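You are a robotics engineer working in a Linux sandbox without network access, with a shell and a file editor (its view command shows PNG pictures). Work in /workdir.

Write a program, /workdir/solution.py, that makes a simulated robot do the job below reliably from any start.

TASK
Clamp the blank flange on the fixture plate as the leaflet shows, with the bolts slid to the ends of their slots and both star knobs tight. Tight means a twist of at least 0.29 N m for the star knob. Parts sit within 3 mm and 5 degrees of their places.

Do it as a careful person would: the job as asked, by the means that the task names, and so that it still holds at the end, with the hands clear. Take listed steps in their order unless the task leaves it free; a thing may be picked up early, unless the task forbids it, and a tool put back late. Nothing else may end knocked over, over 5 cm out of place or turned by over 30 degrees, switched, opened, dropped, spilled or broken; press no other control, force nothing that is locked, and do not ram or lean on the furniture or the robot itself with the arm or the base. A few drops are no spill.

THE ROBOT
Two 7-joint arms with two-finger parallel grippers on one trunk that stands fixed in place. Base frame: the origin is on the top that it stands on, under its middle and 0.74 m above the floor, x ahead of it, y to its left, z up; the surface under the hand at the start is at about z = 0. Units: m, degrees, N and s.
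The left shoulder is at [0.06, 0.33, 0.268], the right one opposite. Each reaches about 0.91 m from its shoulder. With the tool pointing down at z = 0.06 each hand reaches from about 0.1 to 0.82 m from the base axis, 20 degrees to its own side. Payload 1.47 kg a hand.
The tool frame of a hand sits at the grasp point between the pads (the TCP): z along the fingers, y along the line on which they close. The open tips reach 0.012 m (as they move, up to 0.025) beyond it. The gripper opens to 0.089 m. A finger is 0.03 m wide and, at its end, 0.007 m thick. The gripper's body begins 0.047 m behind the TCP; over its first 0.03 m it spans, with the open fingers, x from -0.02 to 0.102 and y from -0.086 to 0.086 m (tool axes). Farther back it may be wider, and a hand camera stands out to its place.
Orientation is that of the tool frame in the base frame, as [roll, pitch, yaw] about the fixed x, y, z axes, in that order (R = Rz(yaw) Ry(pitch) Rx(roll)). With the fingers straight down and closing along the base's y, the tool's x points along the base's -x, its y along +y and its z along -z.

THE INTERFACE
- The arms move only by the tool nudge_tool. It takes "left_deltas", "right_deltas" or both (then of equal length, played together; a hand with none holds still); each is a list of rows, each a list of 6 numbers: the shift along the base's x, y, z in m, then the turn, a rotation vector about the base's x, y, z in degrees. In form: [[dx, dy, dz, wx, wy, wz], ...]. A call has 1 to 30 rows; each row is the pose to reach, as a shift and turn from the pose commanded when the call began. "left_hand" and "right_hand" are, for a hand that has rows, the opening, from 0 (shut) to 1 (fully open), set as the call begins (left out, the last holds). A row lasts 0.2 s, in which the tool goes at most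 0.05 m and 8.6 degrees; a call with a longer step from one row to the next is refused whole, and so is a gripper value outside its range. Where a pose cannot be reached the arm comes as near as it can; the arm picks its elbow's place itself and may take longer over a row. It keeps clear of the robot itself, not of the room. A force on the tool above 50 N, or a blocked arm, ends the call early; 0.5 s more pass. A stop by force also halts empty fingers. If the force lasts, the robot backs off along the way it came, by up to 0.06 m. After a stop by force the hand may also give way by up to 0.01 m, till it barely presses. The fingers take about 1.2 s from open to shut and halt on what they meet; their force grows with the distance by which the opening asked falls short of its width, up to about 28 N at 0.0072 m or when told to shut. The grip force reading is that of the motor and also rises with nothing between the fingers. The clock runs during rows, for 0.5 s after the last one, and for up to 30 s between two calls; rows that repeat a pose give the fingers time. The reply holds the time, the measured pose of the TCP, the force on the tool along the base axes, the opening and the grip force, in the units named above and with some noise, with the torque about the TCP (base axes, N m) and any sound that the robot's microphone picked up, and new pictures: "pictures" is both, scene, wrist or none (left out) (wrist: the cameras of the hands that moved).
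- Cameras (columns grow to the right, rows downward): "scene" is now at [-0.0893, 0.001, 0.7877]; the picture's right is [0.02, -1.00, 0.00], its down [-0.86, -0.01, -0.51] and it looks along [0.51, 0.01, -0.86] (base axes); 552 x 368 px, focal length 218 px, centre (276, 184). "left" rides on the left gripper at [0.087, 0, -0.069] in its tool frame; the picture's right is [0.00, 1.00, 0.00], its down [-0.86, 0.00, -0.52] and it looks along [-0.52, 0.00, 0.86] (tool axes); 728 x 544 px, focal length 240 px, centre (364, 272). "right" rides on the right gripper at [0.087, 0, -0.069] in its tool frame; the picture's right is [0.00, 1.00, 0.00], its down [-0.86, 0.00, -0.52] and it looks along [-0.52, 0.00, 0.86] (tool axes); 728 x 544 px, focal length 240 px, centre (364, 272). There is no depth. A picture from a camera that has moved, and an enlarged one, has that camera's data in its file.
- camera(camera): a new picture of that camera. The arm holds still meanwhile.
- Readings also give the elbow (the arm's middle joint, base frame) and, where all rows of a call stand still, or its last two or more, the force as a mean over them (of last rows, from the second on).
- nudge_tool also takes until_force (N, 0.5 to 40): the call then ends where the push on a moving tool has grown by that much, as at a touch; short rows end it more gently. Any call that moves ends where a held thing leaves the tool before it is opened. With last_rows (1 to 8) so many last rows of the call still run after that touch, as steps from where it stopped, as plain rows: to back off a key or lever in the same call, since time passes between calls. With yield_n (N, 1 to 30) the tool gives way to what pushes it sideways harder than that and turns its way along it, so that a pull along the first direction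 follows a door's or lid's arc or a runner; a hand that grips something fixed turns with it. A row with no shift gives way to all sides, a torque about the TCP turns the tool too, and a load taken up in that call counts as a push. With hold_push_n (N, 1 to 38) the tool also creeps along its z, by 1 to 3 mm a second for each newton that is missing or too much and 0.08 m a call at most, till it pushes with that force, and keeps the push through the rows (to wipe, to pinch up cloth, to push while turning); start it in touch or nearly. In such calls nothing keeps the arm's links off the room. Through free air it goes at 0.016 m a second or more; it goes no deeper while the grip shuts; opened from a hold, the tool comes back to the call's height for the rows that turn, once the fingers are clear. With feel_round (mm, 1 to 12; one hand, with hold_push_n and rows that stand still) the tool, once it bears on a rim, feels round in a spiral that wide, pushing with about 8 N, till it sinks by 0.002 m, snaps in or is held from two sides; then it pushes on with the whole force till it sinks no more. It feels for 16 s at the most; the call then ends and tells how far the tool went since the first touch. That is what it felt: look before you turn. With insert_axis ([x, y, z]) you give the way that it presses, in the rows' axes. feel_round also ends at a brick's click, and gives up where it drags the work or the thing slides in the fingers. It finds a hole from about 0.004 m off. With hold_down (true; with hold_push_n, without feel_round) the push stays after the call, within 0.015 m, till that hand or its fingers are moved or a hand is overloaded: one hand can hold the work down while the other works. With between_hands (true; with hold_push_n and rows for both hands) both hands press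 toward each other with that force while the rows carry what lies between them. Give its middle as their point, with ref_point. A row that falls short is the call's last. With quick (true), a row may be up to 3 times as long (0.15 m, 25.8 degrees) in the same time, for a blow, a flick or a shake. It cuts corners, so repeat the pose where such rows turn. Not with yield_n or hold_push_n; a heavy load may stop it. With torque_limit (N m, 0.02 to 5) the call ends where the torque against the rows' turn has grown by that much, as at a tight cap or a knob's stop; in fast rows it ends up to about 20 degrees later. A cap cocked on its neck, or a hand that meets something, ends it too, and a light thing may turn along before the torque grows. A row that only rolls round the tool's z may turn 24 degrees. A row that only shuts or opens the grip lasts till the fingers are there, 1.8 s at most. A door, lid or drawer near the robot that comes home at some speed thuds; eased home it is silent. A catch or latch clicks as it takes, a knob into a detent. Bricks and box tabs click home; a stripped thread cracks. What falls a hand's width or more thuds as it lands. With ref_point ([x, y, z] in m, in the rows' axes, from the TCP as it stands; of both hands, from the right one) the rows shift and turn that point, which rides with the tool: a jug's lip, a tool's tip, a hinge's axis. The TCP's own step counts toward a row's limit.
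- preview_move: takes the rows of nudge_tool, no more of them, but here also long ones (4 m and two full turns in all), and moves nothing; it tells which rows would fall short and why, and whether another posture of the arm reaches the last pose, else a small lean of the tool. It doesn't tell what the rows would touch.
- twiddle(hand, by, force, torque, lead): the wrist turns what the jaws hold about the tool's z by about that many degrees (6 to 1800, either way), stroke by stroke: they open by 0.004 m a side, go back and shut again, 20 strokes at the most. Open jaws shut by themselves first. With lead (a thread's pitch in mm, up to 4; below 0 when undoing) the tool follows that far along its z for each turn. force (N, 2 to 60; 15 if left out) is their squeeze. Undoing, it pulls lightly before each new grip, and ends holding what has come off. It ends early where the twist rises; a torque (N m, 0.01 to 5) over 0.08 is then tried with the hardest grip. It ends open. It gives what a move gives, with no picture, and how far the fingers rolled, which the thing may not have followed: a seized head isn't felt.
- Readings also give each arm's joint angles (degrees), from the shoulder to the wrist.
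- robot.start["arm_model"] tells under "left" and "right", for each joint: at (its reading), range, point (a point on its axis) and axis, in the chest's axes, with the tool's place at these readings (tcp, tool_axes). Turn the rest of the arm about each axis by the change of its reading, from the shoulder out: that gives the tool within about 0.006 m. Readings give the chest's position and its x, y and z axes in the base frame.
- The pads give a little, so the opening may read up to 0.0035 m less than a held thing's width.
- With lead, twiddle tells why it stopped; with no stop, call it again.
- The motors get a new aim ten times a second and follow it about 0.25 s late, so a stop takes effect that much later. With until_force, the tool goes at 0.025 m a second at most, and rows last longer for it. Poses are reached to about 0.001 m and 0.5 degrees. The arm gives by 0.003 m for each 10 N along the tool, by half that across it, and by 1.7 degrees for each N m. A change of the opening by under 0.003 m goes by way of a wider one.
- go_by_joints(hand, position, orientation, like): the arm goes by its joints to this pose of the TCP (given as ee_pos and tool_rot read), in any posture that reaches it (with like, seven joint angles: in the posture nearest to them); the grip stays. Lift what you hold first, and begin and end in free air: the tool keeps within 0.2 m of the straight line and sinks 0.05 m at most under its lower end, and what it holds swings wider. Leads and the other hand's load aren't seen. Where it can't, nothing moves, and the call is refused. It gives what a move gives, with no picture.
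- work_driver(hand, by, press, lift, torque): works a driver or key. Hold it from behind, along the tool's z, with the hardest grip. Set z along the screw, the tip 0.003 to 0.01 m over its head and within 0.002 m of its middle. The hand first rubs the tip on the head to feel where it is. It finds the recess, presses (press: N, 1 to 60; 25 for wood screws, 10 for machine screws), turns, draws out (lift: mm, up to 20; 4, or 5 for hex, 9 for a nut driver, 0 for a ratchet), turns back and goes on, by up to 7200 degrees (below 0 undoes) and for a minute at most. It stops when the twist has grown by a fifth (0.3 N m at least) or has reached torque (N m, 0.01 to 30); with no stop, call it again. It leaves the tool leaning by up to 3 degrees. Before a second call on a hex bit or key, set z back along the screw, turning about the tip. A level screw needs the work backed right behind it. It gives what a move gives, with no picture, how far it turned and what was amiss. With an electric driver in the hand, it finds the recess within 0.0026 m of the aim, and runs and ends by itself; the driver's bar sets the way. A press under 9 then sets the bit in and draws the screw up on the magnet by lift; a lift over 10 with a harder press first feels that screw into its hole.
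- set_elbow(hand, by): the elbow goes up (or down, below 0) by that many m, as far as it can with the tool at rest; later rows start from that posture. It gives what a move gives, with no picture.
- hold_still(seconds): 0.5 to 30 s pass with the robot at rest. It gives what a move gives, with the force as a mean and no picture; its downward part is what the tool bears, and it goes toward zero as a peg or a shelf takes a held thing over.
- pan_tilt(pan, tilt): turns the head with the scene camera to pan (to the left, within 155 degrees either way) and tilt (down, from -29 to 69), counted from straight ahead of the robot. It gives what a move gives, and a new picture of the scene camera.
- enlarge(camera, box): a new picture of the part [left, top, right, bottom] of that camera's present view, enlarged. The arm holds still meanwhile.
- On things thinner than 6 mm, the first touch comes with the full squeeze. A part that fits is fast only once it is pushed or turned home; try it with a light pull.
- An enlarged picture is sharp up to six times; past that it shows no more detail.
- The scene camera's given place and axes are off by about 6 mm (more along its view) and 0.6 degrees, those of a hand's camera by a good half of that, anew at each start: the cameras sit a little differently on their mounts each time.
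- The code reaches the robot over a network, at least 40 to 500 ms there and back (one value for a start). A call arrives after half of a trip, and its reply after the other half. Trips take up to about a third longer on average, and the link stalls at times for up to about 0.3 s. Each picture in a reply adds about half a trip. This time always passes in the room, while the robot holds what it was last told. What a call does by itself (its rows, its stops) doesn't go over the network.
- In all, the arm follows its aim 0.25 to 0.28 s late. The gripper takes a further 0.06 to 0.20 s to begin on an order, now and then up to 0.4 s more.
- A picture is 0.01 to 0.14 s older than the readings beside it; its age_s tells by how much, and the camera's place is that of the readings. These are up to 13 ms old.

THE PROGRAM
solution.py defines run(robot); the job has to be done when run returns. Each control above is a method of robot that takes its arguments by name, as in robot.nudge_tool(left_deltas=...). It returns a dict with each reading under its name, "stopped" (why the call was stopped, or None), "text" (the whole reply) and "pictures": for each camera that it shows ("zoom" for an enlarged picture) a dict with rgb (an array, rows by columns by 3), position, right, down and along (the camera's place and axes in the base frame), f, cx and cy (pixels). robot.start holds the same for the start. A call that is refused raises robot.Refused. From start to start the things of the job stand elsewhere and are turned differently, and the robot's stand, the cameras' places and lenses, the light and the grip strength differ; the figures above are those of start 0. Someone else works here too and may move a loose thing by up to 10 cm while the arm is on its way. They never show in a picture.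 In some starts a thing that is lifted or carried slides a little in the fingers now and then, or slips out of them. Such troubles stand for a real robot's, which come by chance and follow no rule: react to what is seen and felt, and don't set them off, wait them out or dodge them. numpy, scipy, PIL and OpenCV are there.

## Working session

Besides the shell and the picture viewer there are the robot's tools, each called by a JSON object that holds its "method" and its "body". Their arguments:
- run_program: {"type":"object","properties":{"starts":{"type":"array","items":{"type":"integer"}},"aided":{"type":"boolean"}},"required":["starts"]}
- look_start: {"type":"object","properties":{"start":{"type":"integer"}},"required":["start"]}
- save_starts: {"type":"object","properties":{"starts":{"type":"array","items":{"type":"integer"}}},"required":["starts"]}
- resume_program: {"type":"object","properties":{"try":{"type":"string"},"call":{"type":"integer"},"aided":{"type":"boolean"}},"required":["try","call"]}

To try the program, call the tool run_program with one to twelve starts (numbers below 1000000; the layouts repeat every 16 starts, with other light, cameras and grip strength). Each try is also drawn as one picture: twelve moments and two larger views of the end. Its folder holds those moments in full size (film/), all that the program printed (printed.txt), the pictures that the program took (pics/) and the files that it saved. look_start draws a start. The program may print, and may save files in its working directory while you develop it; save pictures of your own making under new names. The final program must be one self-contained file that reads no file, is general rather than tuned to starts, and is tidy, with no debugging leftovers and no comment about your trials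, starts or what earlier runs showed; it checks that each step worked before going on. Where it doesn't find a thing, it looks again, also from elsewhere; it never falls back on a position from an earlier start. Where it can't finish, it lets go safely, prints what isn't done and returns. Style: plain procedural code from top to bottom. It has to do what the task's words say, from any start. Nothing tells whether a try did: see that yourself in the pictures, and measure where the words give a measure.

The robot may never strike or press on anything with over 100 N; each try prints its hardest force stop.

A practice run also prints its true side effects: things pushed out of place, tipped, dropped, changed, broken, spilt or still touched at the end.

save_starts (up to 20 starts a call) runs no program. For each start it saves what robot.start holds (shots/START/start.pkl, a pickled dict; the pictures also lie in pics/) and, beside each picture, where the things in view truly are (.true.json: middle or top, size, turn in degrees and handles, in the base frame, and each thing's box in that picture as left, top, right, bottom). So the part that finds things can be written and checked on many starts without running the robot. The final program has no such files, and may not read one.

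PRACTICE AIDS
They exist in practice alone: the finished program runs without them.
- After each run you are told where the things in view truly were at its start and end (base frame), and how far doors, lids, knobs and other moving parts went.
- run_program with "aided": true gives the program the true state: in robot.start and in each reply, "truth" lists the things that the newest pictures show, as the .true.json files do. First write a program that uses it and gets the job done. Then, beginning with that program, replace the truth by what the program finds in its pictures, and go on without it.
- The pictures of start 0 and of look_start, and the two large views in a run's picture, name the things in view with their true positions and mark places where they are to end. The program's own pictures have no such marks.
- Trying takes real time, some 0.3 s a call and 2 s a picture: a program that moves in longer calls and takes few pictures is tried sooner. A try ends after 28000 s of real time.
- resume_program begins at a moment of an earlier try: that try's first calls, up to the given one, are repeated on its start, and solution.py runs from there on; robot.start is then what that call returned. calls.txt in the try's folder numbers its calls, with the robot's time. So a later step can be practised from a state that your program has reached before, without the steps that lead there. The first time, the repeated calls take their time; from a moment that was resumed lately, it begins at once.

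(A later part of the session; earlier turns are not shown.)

```bash
cd /workdir && cat src/10_geom.py src/20_model.py
```

```text
"""Clamps the blank flange on the drilling fixture, in the order of the leaflet."""
import functools
import itertools

import cv2
import numpy as np
from scipy import ndimage
from scipy.spatial import ConvexHull
from scipy.spatial.transform import Rotation

MM = 0.001
UP = np.array([0.0, 0.0, 1.0])
STEEL, DARK, RED, GOLD, BLUE = range(5)


# ---------------------------------------------------------------- poses (4 x 4 matrices)

def frame(position=(0, 0, 0), turn=(0, 0, 0)):
    """The pose at a position, turned by a rotation vector in degrees."""
    pose = np.eye(4)
    pose[:3, :3] = cv2.Rodrigues(np.radians(np.array(turn, float)))[0]
    pose[:3, 3] = position
    return pose


def apply(pose, points):
    return np.asarray(points, float) @ pose[:3, :3].T + pose[:3, 3]


def inverse(pose):
    return np.linalg.inv(pose)


def turn_of(pose):
    return Rotation.from_matrix(pose[:3, :3]).as_rotvec(degrees=True)


def yaw_of(pose):
    return np.degrees(np.arctan2(pose[1, 0], pose[0, 0]))


def lean_of(pose):
    """Degrees between a pose's z and the upright."""
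    return np.degrees(np.arccos(np.clip(pose[2, 2], -1, 1)))


def wrap(angle, period=360.0):
    return (angle + period / 2) % period - period / 2


def unit(vectors):
    vectors = np.asarray(vectors, float)
    return vectors / (np.linalg.norm(vectors, axis=-1, keepdims=True) + 1e-12)


def shifted(pose, shift):
    return frame(shift) @ pose


def pointing_down(position, yaw):
    """The tool pose with the fingers straight down and the camera on the side of yaw."""
    return frame(position, (0, 0, yaw)) @ frame(turn=(180, 0, 0))



# ---------------------------------------------------------------- shapes (given in mm, kept in m)

def circle(radius, x=0.0, y=0.0, corners=32):
    angles = (np.arange(corners) + 0.5) * 2 * np.pi / corners
    return np.c_[x + radius * np.cos(angles), y + radius * np.sin(angles)]


def star(outer, inner):
    angles = np.arange(60) * 2 * np.pi / 60
    radii = inner + (outer - inner) * (1 + np.cos(6 * angles)) / 2
    return np.c_[radii * np.cos(angles), radii * np.sin(angles)]


def oblong(xs, ys):
    (x0, x1), (y0, y1) = sorted(xs), sorted(ys)
    return np.array([[x0, y0], [x1, y0], [x1, y1], [x0, y1]])


def solid(outline, z0, z1, colour=STEEL, top=None):
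    """An anticlockwise outline drawn up from z0 to z1, where it may have become another."""
    lower, upper = np.c_[outline, [z0] * len(outline)], np.c_[outline if top is None else top, [z1] * len(outline)]
    return dict(lower=lower * MM, upper=upper * MM, colour=colour)


def block(xs, ys, zs, colour=STEEL):
    return solid(oblong(xs, ys), *sorted(zs), colour)


def turned(profile, colour=STEEL, x=0.0, y=0.0):
    """A round body from its (radius, height) profile."""
    return [solid(circle(r0, x, y), z0, z1, colour, circle(r1, x, y))
            for (r0, z0), (r1, z1) in zip(profile, profile[1:]) if z1 > z0]


def hull(solids):
    """The bounding planes and the corners of some solids, for sight lines and clearances."""
    corners = [np.r_[body['lower'], body['upper']] for body in solids]
    planes = [np.unique(ConvexHull(points).equations.round(6), axis=0) for points in corners]
    corners = np.concatenate(corners)
    box = dict(planes=np.c_[np.r_[np.eye(3), -np.eye(3)], np.r_[-corners.max(0), corners.min(0)]], first=[0])
    return dict(planes=np.concatenate(planes), first=np.cumsum([0] + [len(p) for p in planes[:-1]]), corners=corners, box=box)


def gaps(body, points):
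    """How far each point lies outside a hull; negative inside."""
    heights = body['planes'][:, :3] @ points.T + body['planes'][:, 3:]
    return np.maximum.reduceat(heights, body['first']).min(0)


def crossed(body, points, eye):
    """For each solid of a hull and each point, whether the solid lies between the point and the eye."""
    heights = body['planes'][:, :3] @ points.T + body['planes'][:, 3:] + 0.1 * MM
    slopes = body['planes'][:, :3] @ (eye - points).T + 1e-12
    enter = np.maximum.reduceat(np.where(slopes < 0, -heights / slopes, 0), body['first'])
    leave = np.minimum.reduceat(np.where(slopes > 0, -heights / slopes, 1), body['first'])
    return enter < leave


def spread(a, b, step):
    """Points at even distances of about step along the line from a to b."""
    count = max(1, round(np.linalg.norm(b - a) / step))
    return a + (b - a) * ((np.arange(count) + 0.5) / count)[:, None]


def shape(solids, holes=(), step=2.0):
    """A model: its hull, points along its edges and points on its faces.

    A hole is (radius, x, y, height of its mouth, 1 if that looks up, else -1)."""
    step *= MM
    edges, skin = [], []

    def add_edge(a, b, normal_a, normal_b, crease, owner):
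        points = spread(a, b, step)
        edges.extend(np.r_[point, (b - a) / len(points), normal_a, normal_b, crease, owner] for point in points)

    for owner, body in enumerate(solids):
        lower, upper = body['lower'], body['upper']
        normals = unit(np.cross(np.roll(lower, -1, 0) - lower, upper - lower))
        walked = 0.0
        for i, normal in enumerate(normals):
            j = (i + 1) % len(lower)
            add_edge(lower[i], lower[j], normal, -UP, True, owner)
            add_edge(upper[i], upper[j], normal, UP, True, owner)
            add_edge(lower[j], upper[j], normal, normals[j], normal @ normals[j] < 0.5, owner)
            length = np.linalg.norm(lower[j] - lower[i])
            for share in np.arange(-walked % (2 * step), length, 2 * step) / length:
                ends = [ring[i] + (ring[j] - ring[i]) * share for ring in (lower, upper)]
                skin.extend(np.r_[point, normal, body['colour'], owner] for point in spread(*ends, 2 * step))
            walked += length
        for ring, normal in ((lower, -UP), (upper, UP)):
            lines = [spread(ring[:, k].min(keepdims=True), ring[:, k].max(keepdims=True), 2 * step)[:, 0] for k in range(3)]
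            for x, y, z in itertools.product(*lines):
                within = cv2.pointPolygonTest(ring[:, :2].astype(np.float32), (x, y), False) > 0
                if within and all(np.hypot(x / MM - hole[1], y / MM - hole[2]) > hole[0] for hole in holes):
                    skin.append(np.r_[x, y, z, normal, body['colour'], owner])
    for radius, x, y, z, side in holes:
        ring = np.c_[circle(radius, x, y, 24), np.full(24, z)] * MM
        for a, b in zip(ring, np.roll(ring, -1, 0)):
            add_edge(a, b, side * UP, side * UP, True, -1)
    model, edges, skin = hull(solids), np.array(edges), np.array(skin)
    middle = (model['corners'].min(0) + model['corners'].max(0)) / 2
    return dict(model, edges=edges, skin=skin, middle=middle, colour=int(skin[:, 6].max()),
                radius=np.linalg.norm(model['corners'] - middle, axis=1).max())


def through(radius, x, height):
    """Both mouths of a hole that runs through a part."""
    return [(radius, x, 0, height, 1), (radius, x, 0, 0, -1)]


def plate_shape():
    solids = [block((-85, 75), (-74.3, 74.3), (0, 34))]
    holes = [(10.6, 0, 0, 34, 1)]
    for side in (1, -1):
        solids += [block((-85, 75), (99.7 * side, 155 * side), (0, 34)),
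                   block((-85, 12), (74.3 * side, 99.7 * side), (0, 12)),
                   block((12, 75), (74.3 * side, 99.7 * side), (0, 34)),
                   block((-50, 12), (74.3 * side, 80.5 * side), (22, 34)),
                   block((-50, 12), (93.5 * side, 99.7 * side), (22, 34)),
                   block((-12, 12), (155 * side, 179 * side), (0, 6))]
        solids += turned([(7.8, 34), (7.8, 43.4)], x=55 * side) + turned([(7.8, 34), (7.8, 43.4)], y=55 * side)
        holes.append((6.1, 0, 128 * side, 34, 1))
    return shape(solids, holes, 4)


MODELS = {
    'plate': plate_shape(),
    'leaflet': shape([solid(oblong((-96, 96), (-210, 210)), 0, 265, top=oblong((38, 40), (-210, 210)))], step=8),
    'mast': shape(turned([(46, 0), (46, 50), (30, 50), (30, 600)]), step=6),
    'column': shape(turned([(64, 0), (64, 18), (46, 18), (46, 150), (64, 170), (64, 340)]), step=5),
    'keep_off': shape(turned([(65, 0), (73, 17), (80, 27), (84, 40), (84, 340)]), step=4),
    'holder': shape([block((-28, 28), (-80, 80), (0, 22), BLUE)], step=3),
    'bolt': shape([block((-11.8, 11.8), (-11.8, 11.8), (0, 7.7), DARK)] + turned([(5.8, 7.7), (5.8, 58)], DARK)
                  + turned([(5.85, 58), (5.85, 76.5), (5, 78)])),
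    'post': shape(turned([(5.8, 0), (5.8, 12.2), (11.7, 12.2), (11.7, 31.8), (3.9, 31.8), (3.9, 38.8)])),
    'plug': shape(turned([(9.6, 0), (9.6, 14), (14.8, 14), (14.8, 43.8), (12.9, 46)], GOLD)),
    'flange': shape(turned([(65, 0), (65, 10), (24, 10), (24, 32)]), through(15.2, 0, 32), 3),
    'strap': shape([solid([[-44.5, -14], [28.5, -14], [44.5, -8], [44.5, 8], [28.5, 14], [-44.5, 14]], 0, 14, DARK)],
                   through(7.7, 8.5, 14) + through(4.7, -32.3, 14)),
    'washer': shape(turned([(13.7, 0), (13.7, 8)]), through(7.4, 0, 8)),
    'knob': shape(turned([(11.8, 0), (11.8, 17.3)]) + [solid(star(24.9, 18.8), 17.3, 29.2, RED, star(24.2, 18.1))]),
}


# What stands loose on the table, large things first, and the turn after which each looks the same.
COUNTS = dict(holder=1, flange=1, knob=2, plug=1, strap=2, bolt=2, post=2, washer=2)
PERIODS = dict(holder=180, knob=60, strap=360, bolt=90)

# The turns that take a part from upright into the other ways in which it can lie.
FALLS = dict(bolt=[(0, 94.9, 0)], post=[(0, 90, 0)], plug=[(0, 90, 0), (0, 180, 0)], flange=[(0, 180, 0)],
             strap=[(90, 0, 0), (-90, 0, 0)], washer=[(0, 90, 0)], knob=[(0, 58, 0), (0, 180, 0)], holder=[])


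def resting_poses(name, fallen=False):
    """The poses in which a part can rest with its middle over the origin."""
    model, poses = MODELS[name], []
    for turn in FALLS[name] if fallen else [(0, 0, 0)]:
        pose = frame(turn=turn) @ frame(-model['middle'])
        corners = apply(pose, model['corners'])
        period = 360 if 0 < lean_of(pose) < 179 else PERIODS.get(name, 1)
        count = int(np.ceil(np.radians(period) * np.hypot(*corners.T[:2]).max() / 0.007))
        poses += [frame(-UP * corners[:, 2].min(), UP * yaw) @ pose for yaw in np.arange(count) * period / count]
    return poses


def tip_reach(opening):
    """How far the finger tips stand beyond the TCP."""
    return np.interp(opening, [0, 0.027, 0.044, 0.0525, 0.071, 0.089], [0.025, 0.0252, 0.024, 0.0226, 0.0187, 0.012])


@functools.cache
def gripper_shape(opening_mm, with_camera=True):
    """The gripper in the tool frame."""
    half, tip = opening_mm / 2, tip_reach(opening_mm * MM) / MM
    solids = [block((-25, 25), (-50, 50), (-47, -80)), block((-38, 38), (-50, 50), (-80, -150)),
              block((-45, 45), (-45, 45), (-150, -230)), block((-58, -30), (-18, 18), (-80, -118))]
    for side in (1, -1):
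        solids += [block((-15, 15), (side * half, side * (half + 7)), (tip, tip - 50)),
                   block((-12, 12), (side * half, side * (half + 12.5)), (tip - 12, tip - 50)),
                   block((-13, 13), (side * (half + 2), side * (half + 21)), (tip - 40, tip - 62)),
                   block((-13, 13), (side * half / 2, side * (half + 44)), (tip - 60, tip - 105))]
    if with_camera:
        solids += [block((78, 118), (-22, 22), (-60, -97)), block((30, 78), (-15, 15), (-78, -97))]
    return hull(solids)
```

```bash
cd /workdir && pkill -f t43.py; cat src/30_vision.py src/35_find.py
```

```text
# ---------------------------------------------------------------- pictures

MOUNT = frame((0.087, 0, -0.069), (0, -31.16, 0)) @ frame(turn=(0, 0, 90))


def view_of(picture, pose, screens=()):
    """A picture made ready for measuring; screens are the (hull, pose) that may hide things in it."""
    image = cv2.GaussianBlur(np.sqrt(picture['rgb'].astype(np.float32)), (0, 0), 0.7)
    return dict(image=image, pose=pose, f=picture['f'], centre=np.array([picture['cx'], picture['cy']]) - 0.5,
                screens=list(screens), fields={}, table=None)


def project(view, points):
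    x, y, z = view['pose'][:3, :3].T @ (points.reshape(-1, 3).T - view['pose'][:3, 3:])
    scale = view['f'] / np.maximum(z, MM)
    return np.stack([x * scale + view['centre'][0], y * scale + view['centre'][1]], 1).reshape(*points.shape[:-1], 2)


def in_picture(view, pixels, border=3):
    return ((pixels > border) & (pixels < np.array(view['image'].shape[1::-1]) - 1 - border)).all(-1)


def pixels_per_metre(view, point):
    return view['f'] / max(0.03, (point - view['pose'][:3, 3]) @ view['pose'][:3, 2])


def sample(image, pixels):
    pixels = pixels.astype(np.float32)
    return cv2.remap(image, pixels[..., 0], pixels[..., 1], cv2.INTER_LINEAR, borderMode=cv2.BORDER_REPLICATE)


def in_sight(view, points):
    """Which points are in the picture with no screen before them."""
    seen = in_picture(view, project(view, points))
    for body, place in view['screens']:
        local, eye = apply(inverse(place), points), apply(inverse(place), view['pose'][:3, 3])
        doubtful = seen & crossed(body['box'], local, eye)[0]
        if doubtful.any():
            seen[doubtful] = ~crossed(body, local[doubtful], eye).any(0)
    return seen


def unhidden(model, pose, view, rows):
    """Those rows of a model's edges or skin that neither the model itself nor a screen hides."""
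    hidden = crossed(model, rows[:, :3], apply(inverse(pose), view['pose'][:3, 3]))
    rows = rows[~(hidden & (np.arange(len(hidden))[:, None] != rows[:, -1])).any(0)]
    return rows[in_sight(view, apply(pose, rows[:, :3]))]


def facing_edges(model, pose, view):
    """The outlines and creases of a model that are turned toward the camera."""
    edges = model['edges']
    rays = apply(inverse(pose), view['pose'][:3, 3]) - edges[:, :3]
    front_a, front_b = (rays * edges[:, 6:9]).sum(1) > 0, (rays * edges[:, 9:12]).sum(1) > 0
    return edges[(front_a != front_b) | (front_a & (edges[:, 12] > 0))]


def drawn_edges(edges, pose, view):
    """The pixel, the direction and the length in pixels of each piece of edge."""
    pixels = project(view, apply(pose, edges[:, :3]))
    runs = project(view, apply(pose, edges[:, :3] + edges[:, 3:6])) - pixels
    return pixels, unit(runs), np.linalg.norm(runs, axis=1)


def edge_field(view, blur):
    """Where the picture has edges and how they run, spread over about blur pixels; 128 is none, 50 off it a full one."""
    level = max(0, round(2 * np.log2(blur)))
    if level not in view['fields']:
        blur = 2 ** (level / 2)
        image = cv2.GaussianBlur(view['image'], (0, 0), blur / 3)
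        dx, dy = (cv2.Sobel(image, -1, *order, scale=1 / 8) for order in ((1, 0), (0, 1)))
        along, across = (dx * dx - dy * dy).sum(2), 2 * (dx * dy).sum(2)
        power = np.hypot(along, across) + 1e-9
        width = np.hypot(1.2, blur / 3)
        ridge = (power / cv2.dilate(power, np.ones((2 * round(width) + 1,) * 2))) ** 2
        weight = ridge / (power + (0.25 / width) ** 2) * np.hypot(1, 2 * blur / width)
        field = cv2.GaussianBlur(np.dstack([along * weight, across * weight]), (0, 0), blur)
        view['fields'][level] = (field * 50 + 128.5).clip(0, 255).astype(np.uint8)
    return view['fields'][level]


def edge_scores(model, pose, view, shifts, tolerance):
    """The share of a model's edges that the picture shows, for each shift of the model."""
    edges = unhidden(model, pose, view, facing_edges(model, pose, view))
    if len(edges) < 10:
        return np.zeros(len(shifts))
    edges = edges[::1 + len(edges) // 250]
    _, runs, lengths = drawn_edges(edges, pose, view)
    field = edge_field(view, tolerance * pixels_per_metre(view, apply(pose, model['middle'])))
    found = (sample(field, project(view, apply(pose, edges[:, :3]) + shifts[:, None])) - 128.0) / 50
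    agreement = found[..., 0] * (runs[:, 1] ** 2 - runs[:, 0] ** 2) - found[..., 1] * 2 * runs[:, 0] * runs[:, 1]
    return np.minimum(agreement, 1) @ lengths / lengths.sum()


def colours(view):
    """For each colour, how well each pixel has it (0 to 255); measured against the table's colour, which cancels the cast."""
    if 'colours' not in view['fields']:
        def ramp(values, none, full):
            return np.clip((values - none) / (full - none), 0, 1)

        red, green, blue = np.moveaxis(2 * np.log((view['image'] + 0.5) / (view['table'] + 0.5)), 2, 0)
        cold, grey = blue - red, ramp(blue - green, 0.42, 0.34) * ramp(blue - red, -0.1, -0.04)
        shares = {
            STEEL: ramp(cold, 0.05, 0.13) * ramp(cold, 0.36, 0.28) * ramp(green, -1.1, -0.7),
            DARK: ramp(0.4 * green - cold, -0.35, -0.5) * grey,
            RED: ramp(red - green, 0.25, 0.45) * ramp(blue - green, -0.4, -0.2),
            GOLD: ramp(blue - green, -0.15, -0.35),
            BLUE: ramp(blue - green, 0.34, 0.42)}
        view['fields']['colours'] = {colour: (share * 255).astype(np.uint8) for colour, share in shares.items()}
    return view['fields']['colours']


def facing_skin(model, pose, view):
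    """The visible points of a model's faces, and how squarely the camera sees each."""
    eye, skin = apply(inverse(pose), view['pose'][:3, 3]), model['skin'][::1 + len(model['skin']) // 400]
    skin = skin[(unit(eye - skin[:, :3]) * skin[:, 3:6]).sum(1) > 0.2]
    seen = unhidden(model, pose, view, skin)
    return seen, (unit(eye - seen[:, :3]) * seen[:, 3:6]).sum(1)


def colour_scores(model, pose, view, shifts):
    """The share of a model's main colour that the picture shows, for each shift of the model."""
    skin, weights = facing_skin(model, pose, view)
    weights = weights * (skin[:, 6] == model['colour']) * (0.05 + (skin[:, 3:6] @ pose[2, :3]).clip(0))
    if not weights.any():
        return np.zeros(len(shifts))
    return sample(colours(view)[model['colour']], project(view, apply(pose, skin[:, :3]) + shifts[:, None])) @ weights / weights.sum() / 255


def match_scores(model, pose, view, shifts, tolerance):
    """How well edges and, where the table's colour is known, colours agree with a model."""
    scores = edge_scores(model, pose, view, shifts, tolerance)
    return scores if view['table'] is None else scores * (0.25 + 0.75 * colour_scores(model, pose, view, shifts))


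def match(model, pose, views, tolerance):
    return np.mean([match_scores(model, pose, view, np.zeros((1, 3)), tolerance)[0] for view in views])


def level_shifts(reach_x, reach_y, step):
    xs, ys = (np.arange(-round(reach / step), round(reach / step) + 1) * step for reach in (reach_x, reach_y))
    return np.array([(x, y, 0) for x in xs for y in ys])


def best_match(model, poses, views, shifts, tolerance):
    """Of some poses, each under all shifts, the one whose edges the pictures show best; and its score."""
    scores = np.array([np.mean([match_scores(model, pose, view, shifts, tolerance) for view in views], 0) for pose in poses])
    i, j = np.unravel_index(scores.argmax(), scores.shape)
    return shifted(poses[i], shifts[j]), scores[i, j]


def nearest_edges(model, pose, view, reach):
    """A model's visible edge points, with the picture's edge next to each: points, pixels, normals, weights."""
    edges = unhidden(model, pose, view, facing_edges(model, pose, view))
    if not len(edges):
        return np.zeros((0, 3)), np.zeros((0, 2)), np.zeros((0, 2)), np.zeros(0)
    pixels, runs, lengths = drawn_edges(edges, pose, view)
    normals = np.c_[-runs[:, 1], runs[:, 0]]
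    reach = max(1.5, reach * pixels_per_metre(view, apply(pose, model['middle'])))
    offsets = np.arange(-round(2 * reach) - 2, round(2 * reach) + 3) / 2
    lines = pixels[:, None] + normals[:, None] * offsets[:, None]
    profiles = np.mean([sample(view['image'], lines + runs[:, None] * aside) for aside in (-1.5, 0, 1.5)], 0)
    slopes = np.linalg.norm(profiles[:, 2:] - profiles[:, :-2], axis=2)
    before, middle, after, offsets = slopes[:, :-2], slopes[:, 1:-1], slopes[:, 2:], offsets[2:-2]
    peaks = (middle >= after) & (middle > before) & (middle > 0.15)
    best = np.arange(len(edges)), (peaks * np.sqrt(middle) * np.exp(-(offsets / reach) ** 2)).argmax(1)
    fine = (before[best] - after[best]) / (4 * (before[best] - 2 * middle[best] + after[best]) - 1e-9)
    found = pixels + normals * (offsets[best[1]] + fine.clip(-0.5, 0.5))[:, None]
    return edges[:, :3], found, normals, peaks[best] * lengths / lengths.mean()


def solve(misses, weights, scales, values, spreads):
    """Robust least squares: the values with the smallest misses, each expected within its spread of zero."""
    first = misses(values)
    slopes = np.transpose([(misses(values + step) - first) / step.sum() for step in np.diag(spreads) * 0.001])
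    change = np.zeros(len(values))
    for _ in range(8):
        trust = weights / (scales ** 2 + (first + slopes @ change) ** 2) / 20
        change = -np.linalg.solve(slopes.T @ (slopes * trust[:, None]) + np.diag(spreads ** -2.0),
                                  slopes.T @ (trust * first) + values / spreads ** 2)
    return values + change


def fit(model, pose, views, spreads, axes=np.eye(3), reaches=(3, 2, 1.2, 0.8)):
    """Moves a model until its edges lie on those of the pictures.

    The spreads tell how far it may shift along the axes (mm) and turn about them (degrees)."""
    pivot = frame(apply(pose, model['middle']))
    pivot[:3, :3] = axes

    def moved(values):
        return pivot @ frame(values[:3] * MM, values[3:]) @ inverse(pivot) @ pose

    def misses(values):
        return np.concatenate([((project(view, apply(moved(values), points)) - pixels) * normals).sum(1)
                               for view, (points, pixels, normals, _) in zip(views, found)])

    values = np.zeros(6)
    for reach in reaches:
        found = [nearest_edges(model, moved(values), view, reach * MM) for view in views]
        scales = np.concatenate([np.full(len(edges[0]), max(0.4, reach * MM / 4 * pixels_per_metre(view, pivot[:3, 3])))
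                                 for view, edges in zip(views, found)])
        values = solve(misses, np.concatenate([edges[3] for edges in found]), scales, values, np.maximum(spreads, 1e-3))
    return moved(values)


# ---------------------------------------------------------------- recognising

USUAL_SCORE = dict(bolt=0.47, post=0.43)
SURE, SHOWS = 0.65, 0.33


def calibrate(plate, views):
    """The plate's pose and both cameras' places on the hands, from hand pictures that show the plate."""
    model = MODELS['plate']

    def placed(values):
        return shifted(plate, np.r_[values[12:14] * MM, 0]) @ frame(turn=UP * values[14])

    def mounts(values):
        return {hand: MOUNT @ frame(errors[:3] * MM, errors[3:]) for hand, errors in zip(HANDS, values[:12].reshape(2, 6))}

    def corrected(values):
        mount = mounts(values)
        return [dict(view, pose=view['tool'] @ mount[view['hand']]) for view in views]

    def misses(values):
        pose = placed(values)
        return np.concatenate([((project(view, apply(pose, points)) - pixels) * normals).sum(1)
                               for view, (points, pixels, normals, _) in zip(corrected(values), found)])

    views = [view for view in views if in_sight(view, apply(plate, model['skin'][::10, :3])).mean() > 0.4]
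    guesses = [best_match(model, [plate], [view], level_shifts(0.036, 0.036, 0.003), 0.004)[0] for view in views]
    found = [nearest_edges(model, fit(model, guess, [view], [8, 8, 8, 1, 1, 1.5], reaches=(6, 4, 3)), view, 2 * MM)
             for guess, view in zip(guesses, views)]
    values, spreads = np.zeros(15), np.array([5, 5, 5, 0.6, 0.6, 0.6] * 2 + [20, 20, 2])
    for reach in (3, 2, 1.5, 1, 1):
        values = solve(misses, np.concatenate([edges[3] for edges in found]), 0.2 + reach / 4, values, spreads)
        found = [nearest_edges(model, placed(values), view, reach * MM) for view in corrected(values)]
    return placed(values), mounts(values), match(model, placed(values), corrected(values), 1.5 * MM)


def table_colour(views, plate):
    ground = apply(plate, level_shifts(0.2, 0.45, 0.02) + UP * MM)
    return np.median(np.concatenate([sample(view['image'], project(view, ground)[None])[0, in_sight(view, ground)] for view in views]), 0)


def colour_votes(views, cells):
    """For each colour and each cell of the table, how well the pictures agree that a thing of that colour is there."""
    votes, total = np.zeros((5, *cells.shape)), 0.0
    for view in views:
        seen = in_sight(view, cells.reshape(-1, 3) + UP * 0.012).reshape(cells.shape[:2])
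        weights = seen / ((cells - view['pose'][:3, 3]) ** 2).sum(2)
        total = total + weights
        for level, height in enumerate((0.008, 0.015, 0.03)):
            pixels = project(view, cells + UP * height)
            for colour, image in colours(view).items():
                votes[colour, ..., level] += sample(image, pixels) * weights / 255
    return votes.max(3) / (total + 1)


def share_seen(view, model, pose):
    """How much of the side of a model that faces a camera is in its picture."""
    skin = model['skin'][::1 + len(model['skin']) // 80]
    skin = skin[((apply(inverse(pose), view['pose'][:3, 3]) - skin[:, :3]) * skin[:, 3:6]).sum(1) > 0]
    return in_sight(view, apply(pose, skin[:, :3])).sum() / max(len(skin), 1)


def best_views(views, model, pose, count):
    """Pictures that show much of a model, from near and from different sides."""
    rays = np.array([view['pose'][:3, 3] - apply(pose, model['middle']) for view in views]).reshape(-1, 3)
    shares = np.array([share_seen(view, model, pose) for view in views])
    worths, chosen = (shares > 0.35) * shares ** 2 * [view['f'] for view in views] / np.linalg.norm(rays, axis=1), []
    while len(chosen) < count and worths.any():
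        best = worths.argmax()
        chosen.append(views[best])
        worths *= np.minimum(np.linalg.norm(unit(rays) - unit(rays[best]), axis=1) / 0.8, 1)
    return chosen


def examine(name, poses, views, reach):
    """The best fit of a resting part near some poses, and its score."""
    model = MODELS[name]
    views = best_views(views, model, poses[0], 4)
    if not views:
        return poses[0], 0.0
    pose, _ = best_match(model, poses, views, level_shifts(reach, reach, reach / 8), max(0.002, reach / 7))
    pose = fit(model, pose, views, [3, 3, 0, 0, 0, 8], reaches=(max(3, reach / 7 / MM), 2, 1.2, 0.8))
    return pose, match(model, pose, views, 0.002) / USUAL_SCORE.get(name, 0.65)


def among(view, things):
    """The same picture, with some things as further screens."""
    return dict(view, screens=view['screens'] + [(MODELS[thing['name']], thing['pose']) for thing in things])


def room_at(things, points):
    """How far each point is from the nearest thing."""
    return np.min([gaps(MODELS[thing['name']], apply(inverse(thing['pose']), points)) for thing in things], 0)


def has_room(things, part):
    """Whether a part can be where it seems to be, without standing in other things."""
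    model = MODELS[part['name']]
    rooms = room_at(things, apply(part['pose'], np.r_[[model['middle']], model['skin'][:, :3]]))
    return rooms[0] > 0.003 and rooms.min() > -0.004


def ledges(things):
    """Points some 24 mm apart on all open, level faces of some things."""
    points = np.concatenate([apply(thing['pose'], skin[skin[:, 5] > 0.99, :3]) for thing in things for skin in [MODELS[thing['name']]['skin']]])
    points = points[room_at(things, points + UP * 0.004) > 0.003]
    return points[np.unique((points / (0.024, 0.024, 0.005)).round(), axis=0, return_index=True)[1]]


def detect(views, known, wanted, middle, reach, fallen=False):
    """Finds the wanted numbers of parts on a stretch of the table, apart from the known things."""
    views = [among(view, known) for view in views]
    cells = (level_shifts(*reach, 0.004) + middle * [1, 1, 0]).reshape(2 * round(reach[0] / 0.004) + 1, -1, 3)
    votes, found = colour_votes(views, cells), []
    for names in (('holder', 'flange', 'knob', 'plug', 'strap'), ('bolt', 'post', 'washer')):
        options = []
        for name in (name for name in names if wanted.get(name)):
            model, rests = MODELS[name], resting_poses(name, fallen)
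            size = np.hypot(*apply(rests[0], model['corners']).T[:2]).max()
            marked = votes[model['colour']] > 0.55
            marked[marked] = room_at(known + found, cells[marked] + UP * 0.007) > 0.003
            near, wide = (ndimage.gaussian_filter(marked * votes[model['colour']], size / scale) for scale in (0.009, 0.003))
            heat = near - wide
            peaks = (heat == ndimage.maximum_filter(heat, 7)) & (heat > 0.12)
            for seed in cells[peaks][np.argsort(-heat[peaks])[:16]]:
                pose, score = examine(name, [shifted(pose, seed) for pose in rests], views, max(0.016, size / 3))
                options.append(dict(name=name, pose=pose, score=score))
        for part in sorted(options, key=lambda part: -part['score']):
            needed = sum(other['name'] == part['name'] for other in found) < wanted[part['name']]
            if needed and part['score'] > 0.35 and has_room(known + found, part):
                found.append(part)
    return found
```

```bash
cd /workdir && cat src/40_kin.py src/50_motion.py
```

```text
# ---------------------------------------------------------------- the arms

def about(axis, degrees):
    """Rotation matrices about the y (1) or z (2) axis, for any array of angles."""
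    i, j = (axis + 1) % 3, (axis + 2) % 3
    angle = np.radians(degrees)
    matrix = np.zeros(np.shape(angle) + (3, 3))
    matrix[..., axis, axis] = 1
    matrix[..., i, i] = matrix[..., j, j] = np.cos(angle)
    matrix[..., j, i], matrix[..., i, j] = np.sin(angle), -np.sin(angle)
    return matrix


def arm_model(start, hand):
    """An arm's links as they lie with all joints at zero, where the axes are z and y in turn."""
    given = start['arm_model'][hand]
    pose, points, signs = frame(start['chest position']), [], []
    for point, axis, angle in zip(np.array(given['point']), unit(given['axis']), given['at']):
        points.append(apply(pose, point))
        signs.append(np.sign((pose[:3, :3] @ axis).sum()))
        pose = pose @ frame(point) @ frame(turn=-angle * axis) @ frame(-point)
    return dict(shoulder=points[0], upper=points[3] - points[0], fore=points[4] - points[3],
                hand=apply(pose, given['tcp']) - points[4], signs=np.array(signs), limits=np.array(given['range']))


def arm_chain(arm, joints):
    """Shoulder, elbow, wrist and the tool's pose at joint angles (one set or an array of them)."""
    angles = np.asarray(joints) * arm['signs']
    links = list(itertools.accumulate((about(2 - i % 2, angles[..., i]) for i in range(7)), np.matmul))
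    elbow = arm['shoulder'] + links[2] @ arm['upper']
    wrist = elbow + links[3] @ arm['fore']
    tool = np.tile(np.eye(4), angles.shape[:-1] + (1, 1))
    tool[..., :3, :3], tool[..., :3, 3] = links[6] @ about(2, 180), wrist + links[5] @ arm['hand']
    return elbow, wrist, tool


def posture(arm, pose):
    """The joint angles for a tool pose with the elbow upright over the arm's line; None if out of reach."""
    last = np.arange(-166.0, 167, 2)
    hand = pose[:3, :3] @ about(2, -last - 180)
    wrist = pose[:3, 3] - hand @ arm['hand'] - arm['shoulder']
    upper, fore = np.linalg.norm(arm['upper']), np.linalg.norm(arm['fore'])
    cosine = ((wrist ** 2).sum(1) - upper ** 2 - fore ** 2) / (2 * upper * fore)
    bend = np.degrees(np.arccos(cosine.clip(-1, 1)) + np.arctan2(*arm['upper'][::2]) - np.arctan2(*arm['fore'][::2]))
    bent = arm['upper'] + about(1, bend) @ arm['fore']
    heading = np.degrees(np.arctan2(wrist[:, 1], wrist[:, 0]))
    pitch = np.degrees(np.arctan2(np.hypot(*wrist.T[:2]), wrist[:, 2]) - np.arctan2(bent[:, 0], bent[:, 2]))
    end = (about(2, heading) @ about(1, pitch + bend)).transpose(0, 2, 1) @ hand
    twist, nod = np.degrees([np.arctan2(-end[:, 0, 1], end[:, 1, 1]), np.arctan2(-end[:, 2, 0], end[:, 2, 2])])
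    rows, miss = np.c_[heading, pitch, 0 * last, bend, twist, nod, last] * arm['signs'], end[:, 2, 1]
    usable = ((rows > arm['limits'][:, 0] + 3) & (rows < arm['limits'][:, 1] - 3)).all(1)
    usable &= (cosine < 0.95) & (abs(rows[:, 4]) < 110) & (rows[:, 5] > 8)
    roots = np.flatnonzero((miss[:-1] * miss[1:] <= 0) & usable[:-1] & usable[1:])
    found = [rows[i] + (rows[i + 1] - rows[i]) * miss[i] / (miss[i] - miss[i + 1]) for i in roots]
    return min(found, key=lambda angles: abs(angles[4]), default=None)


# ---------------------------------------------------------------- moving

HANDS = ('left', 'right')
INWARD = {'left': -1, 'right': 1}
FULLY_OPEN = 0.089
CLEAR_HEIGHT = 0.095


class Stuck(Exception):
    """The job can't go on."""


class Trouble(Stuck):
    """A step that did not work, and may be tried again."""


def lost(part):
    """Marks a part for a new search, and gives the trouble to raise."""
    part['lost'] = True
    return Trouble(f'the {part["name"]} is not where it was')


def other_hand(hand):
    return HANDS[1 - HANDS.index(hand)]


def call(job, control, **arguments):
    reply = getattr(job['robot'], control)(**arguments)
    job['now'].update(reply)
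    return reply


def reading(job, hand, name):
    return np.array(job['now'][f'{hand}_{name}'], float)


def tool_pose(job, hand):
    pose = frame(reading(job, hand, 'ee_pos'))
    pose[:3, :3] = Rotation.from_euler('xyz', reading(job, hand, 'tool_rot'), degrees=True).as_matrix()
    return pose


def opening_of(job, hand):
    return float(reading(job, hand, 'gripper_width'))


def row_to(job, hand, pose):
    here = tool_pose(job, hand)
    return np.r_[pose[:3, 3] - here[:3, 3], turn_of(pose @ inverse(here))]


def nudge(job, hand, row, rows=1, **options):
    """Plays a shift and turn in equal rows; tells whether the call ran to its end."""
    deltas = [(np.array(row, float) * (k + 1) / rows).tolist() for k in range(rows)]
    return call(job, 'nudge_tool', **{f'{hand}_deltas': deltas}, **options)['stopped'] is None


def glide(job, hand, pose, step=0.02, **options):
    """Moves the tool in a straight line."""
    row = row_to(job, hand, pose)
    rows = max(np.linalg.norm(row[:3]) / step, np.linalg.norm(row[3:]) / 6)
    return nudge(job, hand, row, int(np.clip(np.ceil(rows), 1, 30)), **options)


def set_fingers(job, hand, opening):
    for _ in range(3):
        if nudge(job, hand, np.zeros(6), **{f'{hand}_hand': min(1.0, opening / FULLY_OPEN)}):
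            return


def swing(job, hand, pose, angles):
    """Moves the arm evenly by its joints; tells whether it got there.

    A wide arc is cut in two, since the robot would take another way that stays nearer to the straight line."""
    here, halfway = tool_pose(job, hand), (reading(job, hand, 'joint angles') + angles) / 2
    midway = arm_chain(job['arms'][hand], halfway)[2]
    if np.allclose(pose, here, atol=0.0004):
        return True
    if np.linalg.norm((midway - (here + pose) / 2)[:3, 3]) > 0.13:
        return swing(job, hand, midway, halfway) and swing(job, hand, pose, angles)
    orientation = Rotation.from_matrix(pose[:3, :3]).as_euler('xyz', degrees=True)
    try:
        call(job, 'go_by_joints', hand=hand, position=pose[:3, 3].tolist(), orientation=orientation.tolist(), like=angles.tolist())
    except job['robot'].Refused:
        return False
    check_hold(job)
    return np.linalg.norm(row_to(job, hand, pose)[:3]) < 4 * MM


def around(job, hand, radius, heading, height, yaw=0.0, pitch=0.0):
    """A tool pose by its distance and heading (inward from ahead) from the arm's own axis."""
    axis = frame(job['arms'][hand]['shoulder'] * [1, 1, 0], (0, 0, heading * INWARD[hand]))
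    return axis @ pointing_down((radius, 0, height), yaw) @ frame(turn=(0, pitch, 0))


def bearing(job, hand, point):
    """A point's distance and heading from an arm's own axis."""
    out = point[:2] - job['arms'][hand]['shoulder'][:2]
    return np.linalg.norm(out), np.degrees(np.arctan2(out[1], out[0])) * INWARD[hand]


def obstacles(things):
    """Points all over some things."""
    return np.concatenate([apply(thing['pose'], MODELS[thing['name']]['skin'][:, :3]) for thing in things])


def clearance(body, pose, cloud):
    """How far a hull stays from the points of a cloud, up to 0.03 m."""
    corners = apply(pose, body['corners'])
    near = cloud[((cloud > corners.min(0) - 0.03) & (cloud < corners.max(0) + 0.03)).all(1)]
    return gaps(body, apply(inverse(pose), near)).min(initial=0.03)


def lowest(body, pose):
    return apply(pose, body['corners'])[:, 2].min()


def apart(body, pose, other):
    """How far any corner of a hull lies apart in two poses."""
    return np.linalg.norm(apply(pose - other, body['corners']), axis=1).max()


def carried(job, hand):
    """The hulls that ride with a tool, each with its pose in the tool frame."""
    bodies = [(gripper_shape(round(opening_of(job, hand) / MM)), np.eye(4))]
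    if job['held'] is not None and job['held']['hand'] == hand:
        bodies.append((MODELS[job['held']['part']['name']], inverse(job['held']['grip'])))
    return bodies


def underside(job, hand, pose):
    """The height of the lowest thing that rides with a tool at a pose."""
    return min(lowest(body, pose @ grasp) for body, grasp in carried(job, hand))


def surroundings(job):
    """Points all over everything but the held part."""
    return obstacles(others(job, job['held'] and job['held']['part']))


def arm_clearance(job, elbow, wrist, tool):
    """How far the forearm and the wrist stay from the leaflet, the only tall thing."""
    links = np.r_[np.linspace(elbow, wrist, 10), np.linspace(wrist, apply(tool, (0, 0, -0.2)), 4)]
    return min([gaps(MODELS['leaflet'], apply(inverse(thing['pose']), links)).min() - 0.06
                for thing in job['things'] if thing['name'] == 'leaflet'], default=1.0)


def room_for(job, hand, elbow, wrist, tool, cloud):
    """How far an arm and what rides with its tool stay from the table and from all things."""
    return min(arm_clearance(job, elbow, wrist, tool), underside(job, hand, tool),
               *(clearance(body, tool @ grasp, cloud) for body, grasp in carried(job, hand)))


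def way_is_clear(job, hand, postures):
    """Whether the arm passes everything when its joints go evenly from one posture to the next; near the ends it may be tight."""
    angles = np.concatenate([np.linspace(a, b, 3 + int(abs((b - a) * [1, 1, 1, 1, 0.5, 0.5, 0.2]).max() / 1.5))
                             for a, b in zip(postures, postures[1:])])
    (elbows, wrists, tools), cloud = arm_chain(job['arms'][hand], angles), surroundings(job)

    def room(i, rise=0.0):
        return room_for(job, hand, elbows[i], wrists[i], shifted(tools[i], UP * rise), cloud)

    end_rooms = np.array([min(room(i), max(0.005, min(room(i, rise) for rise in (0.02, 0.04, 0.06)))) for i in (0, -1)])
    for i, tool in enumerate(tools):
        aside = np.linalg.norm(tools[[0, -1], :2, 3] - tool[:2, 3], axis=1)
        too_low = underside(job, hand, tool) < CLEAR_HEIGHT - 0.01 and aside.min() > 0.05
        if too_low or room(i) < min(0.018, *(end_rooms - 0.002 + 0.15 * aside)):
            return False
    return True


def raised(job, hand, pose, height):
    """The pose drawn back and up till all that rides with the tool is at that height, and kept within reach."""
    back = UP - pose[:3, 2]
    pose = shifted(pose, back / back[2] * max(height - underside(job, hand, pose), 0))
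    out = (pose[:3, 3] - job['arms'][hand]['shoulder']) * [1, 1, 0]
    nearer = [shifted(pose, unit(out) * shift * np.sign(0.4 - np.linalg.norm(out))) for shift in np.arange(0, 0.2, 0.02)]
    return next((option for option in nearer if posture(job['arms'][hand], option) is not None), pose)


def draw_up(job, hand, rise, **options):
    """Raises the tool, backward and away from the arm's base; or aside from that, where it leaves more room."""
    tool, bodies, cloud = tool_pose(job, hand), carried(job, hand), np.r_[surroundings(job), job['keep_off']]
    out = (tool[:3, 3] - job['arms'][hand]['shoulder']) * [1, 1, 0]
    usual = (UP - 0.6 * tool[:3, 2] * [1, 1, 0]) * rise + unit(out) * max(0.0, 0.115 - np.linalg.norm(out))

    def worth(shift):
        rooms = [min(0.01 * share, *(clearance(body, shifted(tool, shift * share) @ grasp, cloud) for body, grasp in bodies))
                 for share in (0.25, 0.5, 1)]
        return sum(rooms) - 0.1 * np.linalg.norm(shift - usual)

    glide(job, hand, shifted(tool, max(usual + level_shifts(0.024, 0.024, 0.008), key=worth)), step=0.01, **options)


def ways(job, hand, pose):
    """Lists of poses that may lead to a pose: straight there, then ever higher, then away from the mast or near the arm's axis."""
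    yield [pose]
    here, axis = tool_pose(job, hand), frame(job['arms'][hand]['shoulder'])
    levels = [(height, raised(job, hand, here, height), raised(job, hand, pose, height)) for height in (CLEAR_HEIGHT, 0.125, 0.16, 0.22, 0.3)]
    for _, up, over in levels:
        yield from ([up, pose], [over, pose], [up, over, pose])
    outward = axis @ frame(turn=UP * -40 * INWARD[hand]) @ inverse(axis)
    headings = [min(bearing(job, hand, end[:3, 3])[1], 65) for end in (here, pose)]
    for height, up, over in levels:
        for radius in (0.36, 0.26):
            yield [up, *(raised(job, hand, around(job, hand, radius, heading, 0), height) for heading in headings), over, pose]
        yield [up, outward @ up, outward @ over, over, pose]


def travel(job, hand, pose, margin=0.012):
    """Takes the tool through free air to a pose that has this much room; tells whether it got there."""
    angles = posture(job['arms'][hand], pose)
    if angles is None or room_for(job, hand, *arm_chain(job['arms'][hand], angles), surroundings(job)) < margin:
        return False
    if other_hand(hand) not in job['parked']:
        park(job, other_hand(hand))
    job['parked'].discard(hand)
    return follow_a_way(job, hand, pose)


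def clear_ways(job, hand, pose):
    """The ways to a pose that pass everything, each as its poses with their joint angles."""
    for way in ways(job, hand, pose):
        postures = [posture(job['arms'][hand], point) for point in way]
        if all(angles is not None for angles in postures) and way_is_clear(job, hand, [reading(job, hand, 'joint angles'), *postures]):
            yield zip(way, postures)


def follow_a_way(job, hand, pose):
    """Tries the clear ways in turn; seeks new ones where one breaks off midway, and from higher up where none starts."""
    for _ in range(12):
        before = tool_pose(job, hand)
        for way in clear_ways(job, hand, pose):
            if all(swing(job, hand, point, angles) for point, angles in way):
                return True
            if not np.allclose(before, tool_pose(job, hand), atol=0.002):
                break
        else:
            if underside(job, hand, before) > 0.26:
                return False
            draw_up(job, hand, 0.05, until_force=10)
            check_hold(job)
    return False


def ready_fingers(job, hand, opening):
    """Sets the fingers for a new task, high enough to touch nothing by it."""
    if opening > opening_of(job, hand) + 0.002:
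        follow_a_way(job, hand, raised(job, hand, tool_pose(job, hand), 0.115))
    set_fingers(job, hand, opening)


def check_hold(job):
    """Notices when the held part has left the fingers."""
    held = job['held']
    if held is None:
        return
    if 'left the tool' in str(job['now'].get('stopped')) or opening_of(job, held['hand']) < width_of(held['part']['name']) - 0.005:
        held['part']['pose'], job['held'] = held_pose(job), None
        raise lost(held['part'])


def held_pose(job):
    return tool_pose(job, job['held']['hand']) @ inverse(job['held']['grip'])


def park(job, hand):
    """Takes an arm out of the way, to its own side."""
    if not follow_a_way(job, hand, around(job, hand, 0.4, -75, 0.33)):
        raise Trouble(f'the {hand} arm finds no way to its side')
    job['parked'].add(hand)
```

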